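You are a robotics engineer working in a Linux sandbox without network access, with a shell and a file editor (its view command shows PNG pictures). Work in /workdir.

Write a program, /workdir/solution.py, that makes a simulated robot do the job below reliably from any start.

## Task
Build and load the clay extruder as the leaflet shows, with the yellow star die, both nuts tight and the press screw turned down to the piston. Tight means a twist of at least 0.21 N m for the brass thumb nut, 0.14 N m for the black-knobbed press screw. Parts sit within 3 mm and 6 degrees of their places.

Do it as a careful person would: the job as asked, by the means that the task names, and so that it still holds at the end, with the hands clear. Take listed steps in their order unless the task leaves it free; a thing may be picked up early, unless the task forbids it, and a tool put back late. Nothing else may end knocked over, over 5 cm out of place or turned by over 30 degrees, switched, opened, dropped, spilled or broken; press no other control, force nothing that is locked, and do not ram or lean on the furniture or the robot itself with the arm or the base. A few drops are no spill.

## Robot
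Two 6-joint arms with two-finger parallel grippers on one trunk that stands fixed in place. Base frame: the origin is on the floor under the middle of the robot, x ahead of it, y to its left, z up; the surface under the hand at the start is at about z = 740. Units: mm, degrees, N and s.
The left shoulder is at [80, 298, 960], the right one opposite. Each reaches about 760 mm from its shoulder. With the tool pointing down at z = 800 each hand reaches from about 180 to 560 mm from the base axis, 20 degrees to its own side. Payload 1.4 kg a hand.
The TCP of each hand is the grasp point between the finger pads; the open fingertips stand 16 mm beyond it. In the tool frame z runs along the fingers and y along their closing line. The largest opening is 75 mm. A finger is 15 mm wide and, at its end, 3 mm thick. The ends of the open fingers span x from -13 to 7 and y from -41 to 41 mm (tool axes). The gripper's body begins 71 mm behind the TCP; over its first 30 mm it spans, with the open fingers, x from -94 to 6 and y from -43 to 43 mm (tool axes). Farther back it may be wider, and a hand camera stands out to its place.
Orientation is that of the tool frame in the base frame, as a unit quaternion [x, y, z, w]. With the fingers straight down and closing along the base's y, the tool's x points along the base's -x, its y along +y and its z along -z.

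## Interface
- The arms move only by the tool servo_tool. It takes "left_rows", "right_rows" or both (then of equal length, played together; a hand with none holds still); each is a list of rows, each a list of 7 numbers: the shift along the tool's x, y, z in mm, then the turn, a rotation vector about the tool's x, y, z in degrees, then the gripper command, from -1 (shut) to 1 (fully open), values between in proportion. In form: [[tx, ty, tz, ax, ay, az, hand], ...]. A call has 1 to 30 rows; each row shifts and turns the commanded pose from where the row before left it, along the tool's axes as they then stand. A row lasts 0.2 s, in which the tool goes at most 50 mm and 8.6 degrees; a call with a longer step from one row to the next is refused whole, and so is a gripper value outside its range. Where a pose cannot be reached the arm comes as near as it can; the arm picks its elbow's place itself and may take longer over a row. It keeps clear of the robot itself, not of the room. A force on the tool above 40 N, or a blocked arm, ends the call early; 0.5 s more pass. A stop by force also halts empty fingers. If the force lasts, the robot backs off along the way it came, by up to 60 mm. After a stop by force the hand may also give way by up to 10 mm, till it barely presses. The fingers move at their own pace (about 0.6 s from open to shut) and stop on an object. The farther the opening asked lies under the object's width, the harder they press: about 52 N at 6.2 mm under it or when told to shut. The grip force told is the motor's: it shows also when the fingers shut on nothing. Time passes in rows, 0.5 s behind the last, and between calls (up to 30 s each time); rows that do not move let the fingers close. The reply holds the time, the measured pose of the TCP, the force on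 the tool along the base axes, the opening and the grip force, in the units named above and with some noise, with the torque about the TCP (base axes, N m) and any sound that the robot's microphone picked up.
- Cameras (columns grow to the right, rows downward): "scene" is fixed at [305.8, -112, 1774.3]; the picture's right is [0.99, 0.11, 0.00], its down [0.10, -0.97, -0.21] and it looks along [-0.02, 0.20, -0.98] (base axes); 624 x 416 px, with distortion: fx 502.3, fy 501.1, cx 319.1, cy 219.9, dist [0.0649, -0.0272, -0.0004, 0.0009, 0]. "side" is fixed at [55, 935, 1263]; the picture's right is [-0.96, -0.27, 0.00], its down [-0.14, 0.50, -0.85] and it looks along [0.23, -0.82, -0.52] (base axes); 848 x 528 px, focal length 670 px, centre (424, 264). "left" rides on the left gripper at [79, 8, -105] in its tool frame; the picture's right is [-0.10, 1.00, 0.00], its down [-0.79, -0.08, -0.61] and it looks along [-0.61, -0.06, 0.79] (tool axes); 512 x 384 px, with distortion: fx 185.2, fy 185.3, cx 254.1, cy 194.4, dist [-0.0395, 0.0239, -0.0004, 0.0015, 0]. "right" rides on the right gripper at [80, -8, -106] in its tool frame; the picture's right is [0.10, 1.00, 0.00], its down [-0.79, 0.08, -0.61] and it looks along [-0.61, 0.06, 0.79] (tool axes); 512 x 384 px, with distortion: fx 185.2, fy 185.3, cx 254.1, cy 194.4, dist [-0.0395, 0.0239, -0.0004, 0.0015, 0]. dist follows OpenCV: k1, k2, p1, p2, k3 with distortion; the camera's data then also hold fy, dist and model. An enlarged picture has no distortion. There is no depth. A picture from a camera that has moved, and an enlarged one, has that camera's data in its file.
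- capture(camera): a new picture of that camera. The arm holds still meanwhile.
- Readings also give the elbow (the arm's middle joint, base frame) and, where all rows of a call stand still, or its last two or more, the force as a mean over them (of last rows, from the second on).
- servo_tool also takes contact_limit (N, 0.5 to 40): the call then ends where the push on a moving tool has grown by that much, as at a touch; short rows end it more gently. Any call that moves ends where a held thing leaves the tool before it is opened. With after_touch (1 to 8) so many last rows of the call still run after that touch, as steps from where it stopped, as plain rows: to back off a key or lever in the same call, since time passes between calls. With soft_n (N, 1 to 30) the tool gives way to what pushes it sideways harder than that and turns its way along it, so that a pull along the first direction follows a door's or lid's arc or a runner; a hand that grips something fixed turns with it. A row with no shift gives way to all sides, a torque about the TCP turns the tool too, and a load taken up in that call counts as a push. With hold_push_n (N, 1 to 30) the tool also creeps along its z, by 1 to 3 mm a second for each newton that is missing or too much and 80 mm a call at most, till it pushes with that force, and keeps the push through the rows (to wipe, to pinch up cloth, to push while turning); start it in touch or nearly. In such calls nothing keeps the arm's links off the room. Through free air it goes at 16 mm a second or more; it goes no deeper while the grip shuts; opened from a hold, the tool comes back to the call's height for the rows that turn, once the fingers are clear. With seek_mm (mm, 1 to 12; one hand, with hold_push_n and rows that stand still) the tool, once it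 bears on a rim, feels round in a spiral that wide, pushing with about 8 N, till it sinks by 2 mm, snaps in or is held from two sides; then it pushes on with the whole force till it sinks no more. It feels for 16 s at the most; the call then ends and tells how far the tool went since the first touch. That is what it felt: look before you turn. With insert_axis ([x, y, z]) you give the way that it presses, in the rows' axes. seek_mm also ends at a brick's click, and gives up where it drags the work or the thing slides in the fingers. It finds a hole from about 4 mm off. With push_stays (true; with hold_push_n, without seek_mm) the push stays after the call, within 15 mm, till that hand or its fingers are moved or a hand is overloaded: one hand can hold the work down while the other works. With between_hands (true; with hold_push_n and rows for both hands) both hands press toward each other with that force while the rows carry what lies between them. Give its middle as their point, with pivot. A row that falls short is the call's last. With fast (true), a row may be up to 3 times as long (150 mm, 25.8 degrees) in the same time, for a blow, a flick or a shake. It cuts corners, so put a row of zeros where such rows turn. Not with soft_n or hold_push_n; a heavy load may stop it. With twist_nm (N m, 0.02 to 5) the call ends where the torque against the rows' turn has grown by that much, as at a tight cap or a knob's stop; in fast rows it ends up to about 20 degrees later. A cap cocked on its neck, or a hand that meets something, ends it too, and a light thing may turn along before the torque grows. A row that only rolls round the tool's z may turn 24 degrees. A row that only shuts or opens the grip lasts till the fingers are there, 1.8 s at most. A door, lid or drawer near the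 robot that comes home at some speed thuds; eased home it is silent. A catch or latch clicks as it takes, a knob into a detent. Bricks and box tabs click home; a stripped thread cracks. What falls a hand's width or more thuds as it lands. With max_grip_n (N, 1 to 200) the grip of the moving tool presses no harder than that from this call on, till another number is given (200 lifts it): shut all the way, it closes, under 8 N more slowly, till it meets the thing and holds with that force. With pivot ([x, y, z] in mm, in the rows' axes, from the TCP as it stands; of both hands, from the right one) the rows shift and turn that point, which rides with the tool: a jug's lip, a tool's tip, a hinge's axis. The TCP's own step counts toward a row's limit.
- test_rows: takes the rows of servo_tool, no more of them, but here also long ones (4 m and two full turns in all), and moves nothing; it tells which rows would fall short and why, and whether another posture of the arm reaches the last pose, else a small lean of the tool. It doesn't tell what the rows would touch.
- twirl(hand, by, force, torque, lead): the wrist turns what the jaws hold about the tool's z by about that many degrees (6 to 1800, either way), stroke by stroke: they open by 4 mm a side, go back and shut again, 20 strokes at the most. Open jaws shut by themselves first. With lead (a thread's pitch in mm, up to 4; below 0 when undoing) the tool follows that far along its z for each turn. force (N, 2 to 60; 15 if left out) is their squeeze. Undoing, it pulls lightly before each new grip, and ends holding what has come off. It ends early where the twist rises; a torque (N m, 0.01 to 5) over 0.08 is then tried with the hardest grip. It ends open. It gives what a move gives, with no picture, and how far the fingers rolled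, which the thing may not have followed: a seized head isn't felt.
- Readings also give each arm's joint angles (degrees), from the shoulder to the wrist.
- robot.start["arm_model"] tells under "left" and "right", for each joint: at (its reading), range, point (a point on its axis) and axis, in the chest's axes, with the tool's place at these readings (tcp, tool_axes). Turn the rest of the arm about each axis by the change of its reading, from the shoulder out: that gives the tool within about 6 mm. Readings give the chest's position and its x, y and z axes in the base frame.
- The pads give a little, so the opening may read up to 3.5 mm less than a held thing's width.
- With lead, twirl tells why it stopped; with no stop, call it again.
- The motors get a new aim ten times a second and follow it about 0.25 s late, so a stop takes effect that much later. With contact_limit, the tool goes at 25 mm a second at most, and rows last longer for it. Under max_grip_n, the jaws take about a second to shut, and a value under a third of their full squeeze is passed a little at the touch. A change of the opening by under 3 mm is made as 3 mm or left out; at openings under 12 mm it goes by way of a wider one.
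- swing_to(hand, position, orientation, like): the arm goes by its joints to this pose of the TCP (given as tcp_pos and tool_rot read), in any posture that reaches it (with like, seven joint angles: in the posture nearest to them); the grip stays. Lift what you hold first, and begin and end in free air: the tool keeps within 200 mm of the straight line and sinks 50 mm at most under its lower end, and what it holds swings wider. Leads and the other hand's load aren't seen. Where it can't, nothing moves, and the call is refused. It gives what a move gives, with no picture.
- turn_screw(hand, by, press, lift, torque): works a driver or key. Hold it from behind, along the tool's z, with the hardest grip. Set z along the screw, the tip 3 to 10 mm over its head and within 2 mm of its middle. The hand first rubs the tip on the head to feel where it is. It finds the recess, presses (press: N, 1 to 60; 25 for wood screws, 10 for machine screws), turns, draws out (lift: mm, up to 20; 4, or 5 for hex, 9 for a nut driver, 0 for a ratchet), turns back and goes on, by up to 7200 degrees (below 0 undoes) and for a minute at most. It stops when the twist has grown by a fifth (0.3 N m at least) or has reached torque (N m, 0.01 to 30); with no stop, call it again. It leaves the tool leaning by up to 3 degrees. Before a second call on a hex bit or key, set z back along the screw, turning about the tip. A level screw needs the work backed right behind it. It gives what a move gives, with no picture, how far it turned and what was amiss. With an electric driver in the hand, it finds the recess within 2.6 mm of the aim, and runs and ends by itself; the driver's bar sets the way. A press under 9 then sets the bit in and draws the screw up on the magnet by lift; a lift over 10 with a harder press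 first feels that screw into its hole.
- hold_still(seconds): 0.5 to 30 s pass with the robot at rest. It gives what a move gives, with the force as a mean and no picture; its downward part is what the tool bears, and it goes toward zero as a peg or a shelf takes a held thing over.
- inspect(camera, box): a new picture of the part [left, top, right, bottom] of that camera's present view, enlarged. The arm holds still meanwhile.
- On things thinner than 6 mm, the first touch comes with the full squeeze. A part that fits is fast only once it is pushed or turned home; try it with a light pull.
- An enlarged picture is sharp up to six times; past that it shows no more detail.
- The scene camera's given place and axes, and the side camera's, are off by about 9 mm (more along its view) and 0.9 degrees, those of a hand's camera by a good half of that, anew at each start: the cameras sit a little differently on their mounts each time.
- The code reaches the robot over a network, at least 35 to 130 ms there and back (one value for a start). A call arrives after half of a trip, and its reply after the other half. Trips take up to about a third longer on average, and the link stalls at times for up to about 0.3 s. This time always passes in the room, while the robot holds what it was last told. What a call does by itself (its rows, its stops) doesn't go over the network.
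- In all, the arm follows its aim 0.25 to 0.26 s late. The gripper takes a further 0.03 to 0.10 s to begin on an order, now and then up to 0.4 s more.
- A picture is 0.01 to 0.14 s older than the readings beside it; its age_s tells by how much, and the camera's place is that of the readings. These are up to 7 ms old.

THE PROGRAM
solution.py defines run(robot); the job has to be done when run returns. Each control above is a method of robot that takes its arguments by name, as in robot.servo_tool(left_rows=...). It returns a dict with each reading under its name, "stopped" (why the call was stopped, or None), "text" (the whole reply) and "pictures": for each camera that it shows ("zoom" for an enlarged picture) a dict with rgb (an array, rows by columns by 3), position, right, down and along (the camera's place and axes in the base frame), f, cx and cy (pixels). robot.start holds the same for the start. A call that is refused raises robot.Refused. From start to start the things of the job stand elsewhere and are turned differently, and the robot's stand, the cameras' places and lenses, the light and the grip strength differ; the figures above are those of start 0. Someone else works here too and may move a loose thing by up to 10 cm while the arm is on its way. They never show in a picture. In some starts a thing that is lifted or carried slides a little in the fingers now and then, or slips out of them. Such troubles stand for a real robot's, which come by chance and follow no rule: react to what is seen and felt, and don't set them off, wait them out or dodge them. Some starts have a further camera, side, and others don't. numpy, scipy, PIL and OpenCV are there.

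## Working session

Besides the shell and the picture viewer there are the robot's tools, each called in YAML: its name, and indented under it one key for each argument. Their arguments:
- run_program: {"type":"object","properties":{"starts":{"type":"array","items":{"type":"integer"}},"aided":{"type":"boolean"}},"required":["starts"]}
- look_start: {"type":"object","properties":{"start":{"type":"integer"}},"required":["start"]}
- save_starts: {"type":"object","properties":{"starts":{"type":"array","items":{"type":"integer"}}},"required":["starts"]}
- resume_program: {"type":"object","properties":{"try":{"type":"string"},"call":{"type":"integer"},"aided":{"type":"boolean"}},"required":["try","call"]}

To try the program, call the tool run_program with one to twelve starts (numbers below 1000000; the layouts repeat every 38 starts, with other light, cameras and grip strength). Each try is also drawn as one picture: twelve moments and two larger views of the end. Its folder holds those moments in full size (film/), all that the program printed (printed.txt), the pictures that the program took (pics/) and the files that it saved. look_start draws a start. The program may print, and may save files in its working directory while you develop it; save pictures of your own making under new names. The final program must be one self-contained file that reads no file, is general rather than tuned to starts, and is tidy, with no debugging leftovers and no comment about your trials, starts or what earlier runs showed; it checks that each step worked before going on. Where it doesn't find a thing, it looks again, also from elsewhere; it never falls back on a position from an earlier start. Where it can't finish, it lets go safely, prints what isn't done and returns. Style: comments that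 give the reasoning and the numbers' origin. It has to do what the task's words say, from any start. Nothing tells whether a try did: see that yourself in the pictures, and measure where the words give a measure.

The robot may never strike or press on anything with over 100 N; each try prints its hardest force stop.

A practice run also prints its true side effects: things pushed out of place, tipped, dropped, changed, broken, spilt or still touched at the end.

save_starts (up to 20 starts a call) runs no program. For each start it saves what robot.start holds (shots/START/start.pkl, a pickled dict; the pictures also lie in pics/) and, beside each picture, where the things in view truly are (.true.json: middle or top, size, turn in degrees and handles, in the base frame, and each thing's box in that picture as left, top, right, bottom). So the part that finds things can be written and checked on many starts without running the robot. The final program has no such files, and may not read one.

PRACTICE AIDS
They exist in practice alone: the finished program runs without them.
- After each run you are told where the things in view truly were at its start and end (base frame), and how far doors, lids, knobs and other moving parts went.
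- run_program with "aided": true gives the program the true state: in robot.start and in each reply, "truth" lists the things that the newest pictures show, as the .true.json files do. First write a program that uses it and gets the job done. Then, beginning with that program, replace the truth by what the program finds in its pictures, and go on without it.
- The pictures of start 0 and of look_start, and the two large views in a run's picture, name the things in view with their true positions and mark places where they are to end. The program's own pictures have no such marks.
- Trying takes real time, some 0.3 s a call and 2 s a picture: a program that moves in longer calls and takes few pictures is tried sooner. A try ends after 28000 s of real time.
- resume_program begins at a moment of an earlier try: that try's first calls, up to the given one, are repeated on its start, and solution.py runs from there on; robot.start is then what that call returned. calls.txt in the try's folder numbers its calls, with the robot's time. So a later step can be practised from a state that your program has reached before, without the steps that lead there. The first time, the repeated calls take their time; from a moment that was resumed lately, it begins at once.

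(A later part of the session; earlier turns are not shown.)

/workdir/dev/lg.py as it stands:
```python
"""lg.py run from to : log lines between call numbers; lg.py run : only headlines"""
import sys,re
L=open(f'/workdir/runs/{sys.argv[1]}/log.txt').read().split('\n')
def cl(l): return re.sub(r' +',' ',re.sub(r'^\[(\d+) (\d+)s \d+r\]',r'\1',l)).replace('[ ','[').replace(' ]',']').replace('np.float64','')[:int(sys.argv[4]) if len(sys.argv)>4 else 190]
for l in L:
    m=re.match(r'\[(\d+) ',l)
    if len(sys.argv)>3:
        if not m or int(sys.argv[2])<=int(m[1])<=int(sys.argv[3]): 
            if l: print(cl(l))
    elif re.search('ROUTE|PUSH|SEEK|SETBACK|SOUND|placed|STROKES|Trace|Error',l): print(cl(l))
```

run_program:
  starts: [23,129,25,64,166,163,59,121,58,60,62,65]

```text
start 23: the program ran to its end; ended at 1708 s after 999 calls; force stops 0; side effects: none; picture: runs/050_start23/film.png
truly, at the start (base frame, mm): white catch tile middle [243.0, 155.0, 758.0], turned -90.0 degrees; silver die holder middle [413.0, 432.0, 758.0], turned 94.0 degrees; yellow star die middle [242.0, -19.0, 758.0], turned -176.0 degrees; aluminium barrel middle [233.0, 240.0, 782.0], turned -157.0 degrees; terracotta clay slug middle [272.0, 380.0, 772.0], turned 135.0 degrees; black piston middle [498.0, 281.0, 760.0], turned -64.0 degrees; steel spacer tube middle [438.0, 230.0, 789.0], turned -90.0 degrees; steel spacer tube middle [438.0, 300.0, 789.0], turned -90.0 degrees; red yoke middle [323.0, -145.0, 759.0], turned -90.0 degrees; brass thumb nut middle [350.0, -249.0, 759.0], turned 166.0 degrees; brass thumb nut middle [223.0, -219.0, 759.0], turned 160.0 degrees; black-knobbed press screw middle [479.0, -69.0, 760.0], turned -149.0 degrees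; green strip die middle [238.0, -85.0, 758.0], turned -90.0 degrees; blue coil die middle [238.0, 75.0, 758.0], turned -90.0 degrees; extruder parts board middle [338.0, 70.0, 761.0], turned -90.0 degrees; red extruder stand middle [383.0, 70.0, 827.0], turned -90.0 degrees
truly, at the end (base frame, mm): white catch tile middle [384.0, 71.0, 767.0], turned 0.0 degrees; silver die holder middle [383.0, 71.0, 800.0], turned -90.0 degrees; yellow star die middle [383.0, 71.0, 808.0], turned -104.0 degrees; aluminium barrel middle [384.0, 70.0, 836.0], turned 113.0 degrees; terracotta clay slug middle [383.0, 71.0, 835.0], turned 57.0 degrees; black piston middle [385.0, 70.0, 867.0], turned -89.0 degrees; steel spacer tube middle [384.0, 127.0, 843.0], turned -97.0 degrees; steel spacer tube middle [383.0, 13.0, 843.0], turned -135.0 degrees; red yoke middle [383.0, 71.0, 888.0], turned -90.0 degrees; brass thumb nut middle [384.0, 128.0, 898.0], turned -145.0 degrees; brass thumb nut middle [383.0, 14.0, 898.0], turned 107.0 degrees; black-knobbed press screw middle [383.0, 71.0, 915.0], turned 83.0 degrees
Setback with the press screw: the left arm was stopped: stopped in row 4 (left hand): the held thing left the tool; the commanded pose is now the measured one.

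start 129: the program ran to its end; ended at 1707 s after 1055 calls; force stops 0; side effects: none; picture: runs/050_start129/film.png
truly, at the start (base frame, mm): white catch tile middle [260.0, 88.0, 758.0], turned -89.0 degrees; silver die holder middle [275.0, 349.0, 758.0], turned -76.0 degrees; yellow star die middle [337.0, -61.0, 758.0], turned -62.0 degrees; aluminium barrel middle [355.0, 194.0, 782.0], turned -157.0 degrees; terracotta clay slug middle [377.0, 446.0, 760.0], turned -79.0 degrees; black piston middle [395.0, 377.0, 764.0], turned -130.0 degrees; steel spacer tube middle [488.0, 180.0, 789.0], turned -90.0 degrees; steel spacer tube middle [488.0, 250.0, 789.0], turned -90.0 degrees; red yoke middle [373.0, -195.0, 759.0], turned -90.0 degrees; brass thumb nut middle [312.0, -295.0, 759.0], turned 157.0 degrees; brass thumb nut middle [553.0, -234.0, 754.0], turned 96.0 degrees; black-knobbed press screw middle [472.0, -106.0, 767.0], turned 138.0 degrees; green strip die middle [288.0, -135.0, 758.0], turned -90.0 degrees; blue coil die middle [288.0, 25.0, 758.0], turned -90.0 degrees; extruder parts board middle [388.0, 20.0, 761.0], turned -90.0 degrees; red extruder stand middle [433.0, 20.0, 827.0], turned -90.0 degrees
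truly, at the end (base frame, mm): white catch tile middle [432.0, 22.0, 767.0], turned 0.0 degrees; silver die holder middle [432.0, 22.0, 800.0], turned -90.0 degrees; yellow star die middle [430.0, 23.0, 808.0], turned -15.0 degrees; aluminium barrel middle [430.0, 23.0, 836.0], turned 159.0 degrees; terracotta clay slug middle [431.0, 23.0, 835.0], turned -132.0 degrees; black piston middle [430.0, 23.0, 867.0], turned -175.0 degrees; steel spacer tube middle [432.0, 78.0, 843.0], turned -101.0 degrees; steel spacer tube middle [433.0, -36.0, 843.0], turned -135.0 degrees; red yoke middle [433.0, 22.0, 888.0], turned -90.0 degrees; brass thumb nut middle [432.0, -36.0, 898.0], turned 138.0 degrees; brass thumb nut middle [432.0, 78.0, 898.0], turned -10.0 degrees; black-knobbed press screw middle [433.0, 22.0, 915.0], turned 164.0 degrees

start 25: the program ran to its end; ended at 1719 s after 985 calls; force stops 0; side effects: none; picture: runs/050_start25/film.png
truly, at the start (base frame, mm): white catch tile middle [374.0, 157.0, 758.0], turned -3.0 degrees; silver die holder middle [348.0, 290.0, 758.0], turned -90.0 degrees; yellow star die middle [309.0, -20.0, 758.0], turned -92.0 degrees; aluminium barrel middle [481.0, 244.0, 782.0], turned -163.0 degrees; terracotta clay slug middle [351.0, 399.0, 772.0], turned -10.0 degrees; black piston middle [482.0, 355.0, 764.0], turned 17.0 degrees; steel spacer tube middle [538.0, 230.0, 789.0], turned -90.0 degrees; steel spacer tube middle [538.0, 300.0, 789.0], turned -90.0 degrees; red yoke middle [423.0, -145.0, 759.0], turned -90.0 degrees; brass thumb nut middle [307.0, -186.0, 759.0], turned 156.0 degrees; brass thumb nut middle [486.0, -217.0, 759.0], turned 148.0 degrees; black-knobbed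 press screw middle [585.0, 21.0, 760.0], turned 176.0 degrees; green strip die middle [338.0, -85.0, 758.0], turned -90.0 degrees; blue coil die middle [338.0, 75.0, 758.0], turned -90.0 degrees; extruder parts board middle [438.0, 70.0, 761.0], turned -90.0 degrees; red extruder stand middle [483.0, 70.0, 827.0], turned -90.0 degrees
truly, at the end (base frame, mm): white catch tile middle [482.0, 70.0, 767.0], turned 0.0 degrees; silver die holder middle [482.0, 71.0, 800.0], turned -90.0 degrees; yellow star die middle [482.0, 71.0, 808.0], turned -34.0 degrees; aluminium barrel middle [483.0, 71.0, 836.0], turned 152.0 degrees; terracotta clay slug middle [482.0, 72.0, 835.0], turned -57.0 degrees; black piston middle [483.0, 71.0, 867.0], turned -14.0 degrees; steel spacer tube middle [483.0, 127.0, 843.0], turned -102.0 degrees; steel spacer tube middle [482.0, 13.0, 843.0], turned -136.0 degrees; red yoke middle [483.0, 71.0, 888.0], turned -90.0 degrees; brass thumb nut middle [482.0, 13.0, 898.0], turned -177.0 degrees; brass thumb nut middle [482.0, 127.0, 898.0], turned 175.0 degrees; black-knobbed press screw middle [483.0, 71.0, 915.0], turned -95.0 degrees

start 64: the program ran to its end; ended at 1780 s after 1037 calls; force stops 0; side effects: none; picture: runs/050_start64/film.png
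truly, at the start (base frame, mm): white catch tile middle [317.0, 134.0, 758.0], turned 77.0 degrees; silver die holder middle [496.0, 391.0, 758.0], turned -176.0 degrees; yellow star die middle [425.0, -155.0, 758.0], turned 66.0 degrees; aluminium barrel middle [443.0, 185.0, 782.0], turned -90.0 degrees; terracotta clay slug middle [322.0, 288.0, 772.0], turned 63.0 degrees; black piston middle [587.0, 312.0, 764.0], turned -106.0 degrees; steel spacer tube middle [538.0, 180.0, 789.0], turned -90.0 degrees; steel spacer tube middle [538.0, 250.0, 789.0], turned -90.0 degrees; red yoke middle [576.0, 17.0, 759.0], turned -80.0 degrees; brass thumb nut middle [600.0, -226.0, 750.0], turned -35.0 degrees; brass thumb nut middle [443.0, -288.0, 759.0], turned 3.0 degrees; black-knobbed press screw middle [493.0, -143.0, 767.0], turned -132.0 degrees; green strip die middle [338.0, -135.0, 758.0], turned -90.0 degrees; blue coil die middle [338.0, 25.0, 758.0], turned -90.0 degrees; extruder parts board middle [438.0, 20.0, 761.0], turned -90.0 degrees; red extruder stand middle [483.0, 20.0, 827.0], turned -90.0 degrees
truly, at the end (base frame, mm): white catch tile middle [481.0, 19.0, 767.0], turned 180.0 degrees; silver die holder middle [480.0, 19.0, 800.0], turned 90.0 degrees; yellow star die middle [480.0, 20.0, 808.0], turned 144.0 degrees; aluminium barrel middle [480.0, 21.0, 836.0], turned -135.0 degrees; terracotta clay slug middle [479.0, 20.0, 835.0], turned 77.0 degrees; black piston middle [481.0, 21.0, 867.0], turned -135.0 degrees; steel spacer tube middle [481.0, 76.0, 843.0], turned -99.0 degrees; steel spacer tube middle [481.0, -39.0, 843.0], turned -116.0 degrees; red yoke middle [480.0, 19.0, 888.0], turned -90.0 degrees; brass thumb nut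 middle [481.0, 76.0, 898.0], turned 7.0 degrees; brass thumb nut middle [481.0, -38.0, 898.0], turned 27.0 degrees; black-knobbed press screw middle [480.0, 19.0, 915.0], turned -130.0 degrees
Setback with the yellow star die: the left arm was stopped: stopped in row 3 (left hand): the held thing left the tool; the commanded pose is now the measured one.

start 166: the program ran to its end; ended at 1704 s after 1008 calls; force stops 0; side effects: none; picture: runs/050_start166/film.png
truly, at the start (base frame, mm): white catch tile middle [407.0, 223.0, 758.0], turned -37.0 degrees; silver die holder middle [396.0, 386.0, 758.0], turned 105.0 degrees; yellow star die middle [424.0, 34.0, 758.0], turned -144.0 degrees; aluminium barrel middle [493.0, 285.0, 782.0], turned -90.0 degrees; terracotta clay slug middle [486.0, 546.0, 759.0], turned -175.0 degrees; black piston middle [664.0, 388.0, 752.0], turned -65.0 degrees; steel spacer tube middle [588.0, 280.0, 789.0], turned -90.0 degrees; steel spacer tube middle [588.0, 350.0, 789.0], turned -90.0 degrees; red yoke middle [473.0, -95.0, 759.0], turned -90.0 degrees; brass thumb nut middle [556.0, -156.0, 759.0], turned 55.0 degrees; brass thumb nut middle [421.0, -175.0, 759.0], turned 5.0 degrees; black-knobbed press screw middle [689.0, -94.0, 755.0], turned -100.0 degrees; green strip die middle [388.0, -35.0, 758.0], turned -90.0 degrees
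truly, at the end (base frame, mm): white catch tile middle [531.0, 120.0, 767.0], turned 0.0 degrees; silver die holder middle [531.0, 121.0, 800.0], turned 90.0 degrees; yellow star die middle [530.0, 120.0, 808.0], turned -114.0 degrees; aluminium barrel middle [530.0, 120.0, 836.0], turned -91.0 degrees; terracotta clay slug middle [530.0, 120.0, 835.0], turned -139.0 degrees; black piston middle [530.0, 120.0, 867.0], turned -95.0 degrees; steel spacer tube middle [532.0, 177.0, 843.0], turned -105.0 degrees; steel spacer tube middle [531.0, 63.0, 843.0], turned -120.0 degrees; red yoke middle [532.0, 119.0, 888.0], turned -90.0 degrees; brass thumb nut middle [531.0, 177.0, 898.0], turned 39.0 degrees; brass thumb nut middle [531.0, 63.0, 898.0], turned 12.0 degrees; black-knobbed press screw middle [532.0, 119.0, 915.0], turned -15.0 degrees

start 163: the program ran to its end; ended at 1792 s after 1021 calls; force stops 0; side effects: none; picture: runs/050_start163/film.png
truly, at the start (base frame, mm): white catch tile middle [376.0, 158.0, 758.0], turned 167.0 degrees; silver die holder middle [417.0, 456.0, 757.0], turned 9.0 degrees; yellow star die middle [531.0, -73.0, 758.0], turned 25.0 degrees; aluminium barrel middle [443.0, 235.0, 782.0], turned -90.0 degrees; terracotta clay slug middle [400.0, 323.0, 772.0], turned -169.0 degrees; black piston middle [555.0, 373.0, 764.0], turned 84.0 degrees; steel spacer tube middle [538.0, 230.0, 789.0], turned -90.0 degrees; steel spacer tube middle [538.0, 300.0, 789.0], turned -90.0 degrees; red yoke middle [423.0, -145.0, 759.0], turned -90.0 degrees; brass thumb nut middle [345.0, -289.0, 759.0], turned -121.0 degrees; brass thumb nut middle [516.0, -207.0, 759.0], turned 144.0 degrees; black-knobbed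 press screw middle [572.0, 129.0, 767.0], turned -122.0 degrees; green strip die middle [338.0, -85.0, 758.0], turned -90.0 degrees; blue coil die middle [338.0, 75.0, 758.0], turned -90.0 degrees; extruder parts board middle [438.0, 70.0, 761.0], turned -90.0 degrees; red extruder stand middle [483.0, 70.0, 827.0], turned -90.0 degrees
truly, at the end (base frame, mm): white catch tile middle [479.0, 69.0, 767.0], turned -179.0 degrees; silver die holder middle [479.0, 69.0, 800.0], turned -89.0 degrees; yellow star die middle [478.0, 70.0, 808.0], turned 83.0 degrees; aluminium barrel middle [479.0, 69.0, 836.0], turned -134.0 degrees; terracotta clay slug middle [479.0, 69.0, 835.0], turned 160.0 degrees; black piston middle [479.0, 69.0, 867.0], turned 54.0 degrees; steel spacer tube middle [479.0, 125.0, 843.0], turned -100.0 degrees; steel spacer tube middle [481.0, 11.0, 843.0], turned -120.0 degrees; red yoke middle [480.0, 69.0, 888.0], turned -89.0 degrees; brass thumb nut middle [480.0, 12.0, 898.0], turned -131.0 degrees; brass thumb nut middle [479.0, 126.0, 898.0], turned 170.0 degrees; black-knobbed press screw middle [480.0, 69.0, 915.0], turned 58.0 degrees
Setback with the yellow star die: the yellow star die is not where it was.

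start 59: the program ran to its end; ended at 1701 s after 1160 calls; force stops 0; side effects: none; picture: runs/050_start59/film.png
truly, at the start (base frame, mm): white catch tile middle [363.0, 111.0, 758.0], turned 180.0 degrees; silver die holder middle [453.0, 269.0, 758.0], turned -170.0 degrees; yellow star die middle [388.0, -55.0, 758.0], turned -90.0 degrees; aluminium barrel middle [493.0, 185.0, 782.0], turned -90.0 degrees; terracotta clay slug middle [387.0, 353.0, 772.0], turned -104.0 degrees; black piston middle [498.0, 414.0, 758.0], turned 9.0 degrees; steel spacer tube middle [588.0, 180.0, 789.0], turned -90.0 degrees; steel spacer tube middle [588.0, 250.0, 789.0], turned -90.0 degrees; red yoke middle [480.0, -151.0, 759.0], turned -81.0 degrees; brass thumb nut middle [351.0, -243.0, 759.0], turned 126.0 degrees; brass thumb nut middle [385.0, -355.0, 759.0], turned 174.0 degrees; black-knobbed press screw middle [608.0, -141.0, 767.0], turned -36.0 degrees; blue coil die middle [388.0, 25.0, 758.0], turned -90.0 degrees; green strip die middle [388.0, -135.0, 758.0], turned -90.0 degrees; extruder parts board middle [488.0, 20.0, 761.0], turned -90.0 degrees; red extruder stand middle [533.0, 20.0, 827.0], turned -90.0 degrees
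truly, at the end (base frame, mm): white catch tile middle [532.0, 20.0, 767.0], turned 179.0 degrees; silver die holder middle [531.0, 21.0, 800.0], turned 89.0 degrees; yellow star die middle [530.0, 20.0, 808.0], turned -60.0 degrees; aluminium barrel middle [530.0, 20.0, 836.0], turned -76.0 degrees; terracotta clay slug middle [529.0, 21.0, 835.0], turned -146.0 degrees; black piston middle [529.0, 21.0, 867.0], turned -81.0 degrees; steel spacer tube middle [532.0, 77.0, 843.0], turned -101.0 degrees; steel spacer tube middle [531.0, -37.0, 843.0], turned -122.0 degrees; red yoke middle [532.0, 20.0, 888.0], turned -91.0 degrees; brass thumb nut middle [532.0, 77.0, 898.0], turned 152.0 degrees; brass thumb nut middle [531.0, -37.0, 898.0], turned -148.0 degrees; black-knobbed press screw middle [607.0, -143.0, 767.0], turned -69.0 degrees
Setback with the white tile: a pose is out of reach.
Setback with the thumb nut: the thumb nut does not get tight.
Setback with the press screw: no hand gets at the press screw.
Setback with the press screw: no hand gets at the press screw.
Setback with the press screw: no hand gets at the press screw.
Setback with the press screw: no hand gets at the press screw.
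Setback with the press screw: no hand gets at the press screw.
Setback with the press screw: no hand gets at the press screw.
Setback with the press screw: no hand gets at the press screw.
Setback with the press screw: no hand gets at the press screw.
Setback with the press screw: no hand gets at the press screw.
Setback with the press screw: no hand gets at the press screw.
Not done: press screw

start 121: the program ran to its end; ended at 1713 s after 1017 calls; force stops 0; side effects: none; picture: runs/050_start121/film.png
truly, at the start (base frame, mm): white catch tile middle [393.0, 155.0, 758.0], turned -90.0 degrees; silver die holder middle [398.0, 327.0, 758.0], turned -111.0 degrees; yellow star die middle [388.0, -5.0, 758.0], turned -90.0 degrees; aluminium barrel middle [520.0, 246.0, 782.0], turned 107.0 degrees; terracotta clay slug middle [386.0, 492.0, 759.0], turned 4.0 degrees; black piston middle [615.0, 406.0, 764.0], turned -115.0 degrees; steel spacer tube middle [588.0, 230.0, 789.0], turned -90.0 degrees; steel spacer tube middle [588.0, 300.0, 789.0], turned -90.0 degrees; red yoke middle [453.0, -150.0, 759.0], turned 87.0 degrees; brass thumb nut middle [388.0, -170.0, 759.0], turned -90.0 degrees; brass thumb nut middle [545.0, -250.0, 759.0], turned -36.0 degrees; black-knobbed press screw middle [631.0, -140.0, 767.0], turned 92.0 degrees; green strip die middle [388.0, -85.0, 758.0], turned -90.0 degrees; blue coil die middle [388.0, 75.0, 758.0], turned -90.0 degrees; extruder parts board middle [488.0, 70.0, 761.0], turned -90.0 degrees; red extruder stand middle [533.0, 70.0, 827.0], turned -90.0 degrees
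truly, at the end (base frame, mm): white catch tile middle [532.0, 70.0, 767.0], turned -91.0 degrees; silver die holder middle [532.0, 70.0, 800.0], turned 90.0 degrees; yellow star die middle [531.0, 70.0, 808.0], turned -43.0 degrees; aluminium barrel middle [530.0, 70.0, 836.0], turned 107.0 degrees; terracotta clay slug middle [530.0, 69.0, 835.0], turned -69.0 degrees; black piston middle [531.0, 69.0, 867.0], turned -160.0 degrees; steel spacer tube middle [532.0, 127.0, 843.0], turned -105.0 degrees; steel spacer tube middle [532.0, 13.0, 843.0], turned -120.0 degrees; red yoke middle [531.0, 70.0, 888.0], turned 89.0 degrees; brass thumb nut middle [533.0, 127.0, 898.0], turned -42.0 degrees; brass thumb nut middle [532.0, 13.0, 898.0], turned -30.0 degrees; black-knobbed press screw middle [531.0, 70.0, 915.0], turned -152.0 degrees
Setback with the press screw: the right arm was stopped: stopped in row 6 (right hand): the held thing left the tool; the commanded pose is now the measured one.

start 58: the program ran to its end; ended at 1631 s after 909 calls; force stops 0; side effects: none; picture: runs/050_start58/film.png
truly, at the start (base frame, mm): white catch tile middle [326.0, 87.0, 758.0], turned 128.0 degrees; silver die holder middle [372.0, 450.0, 758.0], turned -173.0 degrees; yellow star die middle [438.0, 27.0, 758.0], turned 160.0 degrees; aluminium barrel middle [393.0, 335.0, 782.0], turned -90.0 degrees; terracotta clay slug middle [585.0, 469.0, 759.0], turned -92.0 degrees; black piston middle [337.0, 536.0, 764.0], turned 135.0 degrees; steel spacer tube middle [488.0, 330.0, 789.0], turned -90.0 degrees; steel spacer tube middle [488.0, 400.0, 789.0], turned -90.0 degrees; red yoke middle [373.0, -45.0, 759.0], turned -90.0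 degrees; brass thumb nut middle [462.0, -89.0, 759.0], turned -141.0 degrees; brass thumb nut middle [516.0, -103.0, 759.0], turned 24.0 degrees; black-knobbed press screw middle [565.0, 17.0, 755.0], turned 10.0 degrees; green strip die middle [288.0, 15.0, 758.0], turned -90.0 degrees; blue coil die middle [288.0, 175.0, 758.0], turned -90.0 degrees; extruder parts board middle [388.0, 170.0, 761.0], turned -90.0 degrees; red extruder stand middle [433.0, 170.0, 827.0], turned -90.0 degrees
truly, at the end (base frame, mm): white catch tile middle [433.0, 172.0, 767.0], turned 180.0 degrees; silver die holder middle [432.0, 173.0, 800.0], turned 90.0 degrees; yellow star die middle [432.0, 173.0, 808.0], turned -155.0 degrees; aluminium barrel middle [432.0, 173.0, 836.0], turned -166.0 degrees; terracotta clay slug middle [432.0, 172.0, 835.0], turned -74.0 degrees; black piston middle [431.0, 173.0, 867.0], turned 75.0 degrees; steel spacer tube middle [433.0, 229.0, 843.0], turned -105.0 degrees; steel spacer tube middle [432.0, 116.0, 843.0], turned -142.0 degrees; red yoke middle [432.0, 172.0, 888.0], turned -90.0 degrees; brass thumb nut middle [432.0, 229.0, 898.0], turned -86.0 degrees; brass thumb nut middle [432.0, 115.0, 898.0], turned 33.0 degrees; black-knobbed press screw middle [432.0, 172.0, 915.0], turned 59.0 degrees

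start 60: the program ran to its end; ended at 1705 s after 1024 calls; force stops 0; side effects: none; picture: runs/050_start60/film.png
truly, at the start (base frame, mm): white catch tile middle [300.0, 0.0, 758.0], turned 115.0 degrees; silver die holder middle [287.0, 278.0, 758.0], turned 56.0 degrees; yellow star die middle [528.0, 41.0, 758.0], turned 72.0 degrees; aluminium barrel middle [393.0, 235.0, 782.0], turned -90.0 degrees; terracotta clay slug middle [479.0, 384.0, 772.0], turned 24.0 degrees; black piston middle [318.0, 426.0, 764.0], turned 67.0 degrees; steel spacer tube middle [488.0, 230.0, 789.0], turned -90.0 degrees; steel spacer tube middle [488.0, 300.0, 789.0], turned -90.0 degrees; red yoke middle [373.0, -145.0, 759.0], turned -90.0 degrees; brass thumb nut middle [281.0, -226.0, 759.0], turned -107.0 degrees; brass thumb nut middle [348.0, -257.0, 759.0], turned 135.0 degrees; black-knobbed press screw middle [551.0, -67.0, 761.0], turned -61.0 degrees; green strip die middle [288.0, -85.0, 758.0], turned -90.0 degrees; blue coil die middle [288.0, 75.0, 758.0], turned -90.0 degrees; extruder parts board middle [388.0, 70.0, 761.0], turned -90.0 degrees; red extruder stand middle [433.0, 70.0, 827.0], turned -90.0 degrees
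truly, at the end (base frame, mm): white catch tile middle [432.0, 70.0, 767.0], turned 179.0 degrees; silver die holder middle [432.0, 71.0, 800.0], turned -91.0 degrees; yellow star die middle [431.0, 71.0, 808.0], turned 86.0 degrees; aluminium barrel middle [432.0, 72.0, 836.0], turned -153.0 degrees; terracotta clay slug middle [432.0, 71.0, 835.0], turned -16.0 degrees; black piston middle [432.0, 71.0, 867.0], turned 6.0 degrees; steel spacer tube middle [433.0, 127.0, 843.0], turned -121.0 degrees; steel spacer tube middle [431.0, 13.0, 843.0], turned -120.0 degrees; red yoke middle [433.0, 71.0, 888.0], turned -91.0 degrees; brass thumb nut middle [433.0, 127.0, 898.0], turned -53.0 degrees; brass thumb nut middle [431.0, 13.0, 898.0], turned 157.0 degrees; black-knobbed press screw middle [433.0, 71.0, 915.0], turned 62.0 degrees

start 62: the program ran to its end; ended at 1655 s after 1016 calls; force stops 0; side effects: none; picture: runs/050_start62/film.png
truly, at the start (base frame, mm): white catch tile middle [265.0, 199.0, 758.0], turned -9.0 degrees; silver die holder middle [421.0, 484.0, 758.0], turned 122.0 degrees; yellow star die middle [258.0, 58.0, 758.0], turned -16.0 degrees; aluminium barrel middle [393.0, 285.0, 782.0], turned -90.0 degrees; terracotta clay slug middle [580.0, 333.0, 759.0], turned 87.0 degrees; black piston middle [293.0, 476.0, 764.0], turned -46.0 degrees; steel spacer tube middle [488.0, 280.0, 789.0], turned -90.0 degrees; steel spacer tube middle [488.0, 350.0, 789.0], turned -90.0 degrees; red yoke middle [525.0, 69.0, 759.0], turned 99.0 degrees; brass thumb nut middle [384.0, -148.0, 759.0], turned -150.0 degrees; brass thumb nut middle [283.0, -140.0, 759.0], turned 66.0 degrees; black-knobbed press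 screw middle [404.0, -83.0, 767.0], turned -177.0 degrees; green strip die middle [288.0, -35.0, 758.0], turned -90.0 degrees; blue coil die middle [288.0, 125.0, 758.0], turned -90.0 degrees; extruder parts board middle [388.0, 120.0, 761.0], turned -90.0 degrees; red extruder stand middle [433.0, 120.0, 827.0], turned -90.0 degrees
truly, at the end (base frame, mm): white catch tile middle [432.0, 121.0, 767.0], turned 90.0 degrees; silver die holder middle [432.0, 122.0, 800.0], turned 90.0 degrees; yellow star die middle [433.0, 122.0, 808.0], turned 45.0 degrees; aluminium barrel middle [432.0, 122.0, 836.0], turned -165.0 degrees; terracotta clay slug middle [431.0, 121.0, 835.0], turned 123.0 degrees; black piston middle [432.0, 122.0, 867.0], turned -107.0 degrees; steel spacer tube middle [433.0, 178.0, 843.0], turned -106.0 degrees; steel spacer tube middle [432.0, 64.0, 843.0], turned -120.0 degrees; red yoke middle [433.0, 121.0, 888.0], turned 90.0 degrees; brass thumb nut middle [433.0, 178.0, 898.0], turned -108.0 degrees; brass thumb nut middle [432.0, 64.0, 898.0], turned 90.0 degrees; black-knobbed press screw middle [433.0, 121.0, 915.0], turned -116.0 degrees

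start 65: the program ran to its end; ended at 1796 s after 1047 calls; force stops 0; side effects: none; picture: runs/050_start65/film.png
truly, at the start (base frame, mm): white catch tile middle [343.0, 105.0, 758.0], turned -90.0 degrees; silver die holder middle [508.0, 419.0, 756.0], turned -94.0 degrees; yellow star die middle [587.0, 62.0, 758.0], turned -171.0 degrees; aluminium barrel middle [443.0, 185.0, 782.0], turned -90.0 degrees; terracotta clay slug middle [433.0, 434.0, 760.0], turned 2.0 degrees; black piston middle [601.0, 287.0, 759.0], turned -101.0 degrees; steel spacer tube middle [538.0, 180.0, 789.0], turned -90.0 degrees; steel spacer tube middle [538.0, 250.0, 789.0], turned -90.0 degrees; red yoke middle [423.0, -195.0, 759.0], turned -90.0 degrees; brass thumb nut middle [579.0, -250.0, 759.0], turned 123.0 degrees; brass thumb nut middle [332.0, -230.0, 759.0], turned 98.0 degrees; black-knobbed press screw middle [582.0, -108.0, 760.0], turned 171.0 degrees; green strip die middle [338.0, -135.0, 758.0], turned -90.0 degrees; blue coil die middle [338.0, 25.0, 758.0], turned -90.0 degrees; extruder parts board middle [438.0, 20.0, 761.0], turned -90.0 degrees; red extruder stand middle [483.0, 20.0, 827.0], turned -90.0 degrees
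truly, at the end (base frame, mm): white catch tile middle [482.0, 19.0, 767.0], turned -91.0 degrees; silver die holder middle [482.0, 19.0, 800.0], turned 89.0 degrees; yellow star die middle [481.0, 21.0, 808.0], turned -138.0 degrees; aluminium barrel middle [481.0, 21.0, 836.0], turned -155.0 degrees; terracotta clay slug middle [481.0, 21.0, 835.0], turned -39.0 degrees; black piston middle [482.0, 21.0, 867.0], turned -132.0 degrees; steel spacer tube middle [483.0, 75.0, 843.0], turned -101.0 degrees; steel spacer tube middle [481.0, -38.0, 843.0], turned -131.0 degrees; red yoke middle [482.0, 18.0, 888.0], turned -91.0 degrees; brass thumb nut middle [483.0, 76.0, 898.0], turned 161.0 degrees; brass thumb nut middle [481.0, -38.0, 898.0], turned 103.0 degrees; black-knobbed press screw middle [482.0, 18.0, 915.0], turned 165.0 degrees
```

```bash
cd /workdir; wc -l src/*.py; python3 dev/lg.py 050_start59 | grep -v "change\|drift" | cut -c1-200 | head -120
```

```text
    27 src/00_head.py
    84 src/10_poses.py
   260 src/20_shapes.py
   201 src/30_vision.py
   354 src/40_arm.py
    66 src/45_hand.py
   355 src/50_parts.py
   147 src/60_plan.py
   198 src/70_scene.py
   914 src/80_job.py
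    13 src/90_run.py
  2619 total
79 ROUTE press screw right 21.06 14.3 [0. 29.2 64.85 0. 127.28 127.28] [-125.01 -283.17 50.27] False
81 SETBACK a pose is out of reach
96 ROUTE white tile left 6.67 50 [-5. 0. 21.25 0. -30. 0.] [-5. 0. 31.25] True
130 placed white tile 53.9 0.67 151.2 [0.13 -0.14 0.13 0.03 -0.09 -0.09]
136 ROUTE die holder left 17.36 58 [12.93 0. 17.76 0. -45. 0.] [-0.04 -13.8 74.41] True
167 placed die holder 62.7 0.67 360.6 [2. 0.18 -0.13 0.18 -0.61 -179.88]
172 ROUTE yellow star die left 5.85 46 [-5. 0. 22.95 0. -30. 0.] [-4.07 0.93 73.2] True
207 placed yellow star die 48.3 0.74 153.4 [-0.1 0.21 0.24 0.08 -0.46 -14.85]
212 ROUTE barrel left 2.51 55 [-6.09 0. 51.29 0. -37.5 0.] [-5.42 0.86 105.14] True
246 placed barrel 68.0 0.76 368.8 [-0.33 0.7 -0.18 -0.28 0.38 -0.01]
251 ROUTE clay slug left 5.29 38 [-5. 0. 40.75 0. -30. 0.] [-4.3 3.12 133.6] True
291 placed clay slug 50.1 0.57 64.4 [-0.07 -0.29 -0.48 0.23 -1.33 -30.02]
306 ROUTE piston left 5.04 38.6 [-5. 0. 30.25 0. -30. 0.] [-4.32 2.88 133.28] True
342 placed piston 50.2 0.57 154.4 [-1.35 -0.25 -0.03 -0.23 -0.53 -29.72]
345 ROUTE spacer left 2.54 15.6 [-5. 0. 64.75 0. -30. 0.] [-4.05 60.16 118.61] True
380 placed spacer 27.4 0.6 174.0 [0.3 -0.39 0.56 -0.12 -0.03 -30.18]
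385 ROUTE spacer left 4.0 15.6 [-7.07 0. 63.56 0. -45. 0.] [-6.65 -53.75 117.85] True
440 placed spacer 29.1 0.61 176.0 [1.65 -1.4 0.46 -0.48 -1.05 -29.66]
445 ROUTE yoke right 9.65 36 [-27.07 0. 17.56 0. -45. 0.] [-0.75 -27.16 145.13] True
476 placed yoke 49.3 0.74 393.2 [1.1 -0.29 0.32 -0.57 -0.35 0.]
479 ROUTE thumb nut left 2.14 29 [-6.09 0. 21.29 0. -37.5 0.] [-6.74 61. 168.13] True
518 placed thumb nut 42.4 0.7 199.6 [0.13 -0.47 -0.48 0.15 0.16 -39.95]
519 STROKES left 6.57 [-6.09 0. 21.29 0. -37.5 0.] 30
665 ROUTE thumb nut right 1.36 29 [-5. 0. 21.75 0. -30. 0.] [-3.38 -59.82 168.4] True
694 placed thumb nut 42.2 0.81 191.6 [-0.64 0.06 0.1 0.02 0.12 19.58]
695 STROKES right 6.55 [-6.09 0. 21.29 0. -37.5 0.] 90
990 SETBACK the thumb nut does not get tight
1004 STROKES right 6.66 [-6.09 0. 21.29 0. -37.5 0.] 90
1061 SETBACK no hand gets at the press screw
1072 SETBACK no hand gets at the press screw
1083 SETBACK no hand gets at the press screw
1094 SETBACK no hand gets at the press screw
1105 SETBACK no hand gets at the press screw
1116 SETBACK no hand gets at the press screw
1127 SETBACK no hand gets at the press screw
1138 SETBACK no hand gets at the press screw
1149 SETBACK no hand gets at the press screw
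1160 SETBACK no hand gets at the press screw
```

```bash
cd /workdir; ls runs/050_start59 | head -80
```

```text
calls.txt
ck_1029.pkl
ck_1059.pkl
ck_134.pkl
ck_170.pkl
ck_210.pkl
ck_249.pkl
ck_293.pkl
ck_343.pkl
ck_383.pkl
ck_443.pkl
ck_477.pkl
ck_634.pkl
ck_663.pkl
ck_77.pkl
ck_879.pkl
film
film.png
fits
log.txt
pics
printed.txt
solution.py
sv_1004.pkl
sv_1072.pkl
sv_1083.pkl
sv_1094.pkl
sv_1105.pkl
sv_1116.pkl
sv_1127.pkl
sv_1138.pkl
sv_1149.pkl
sv_1160.pkl
sv_15.pkl
sv_306.pkl
sv_96.pkl
```

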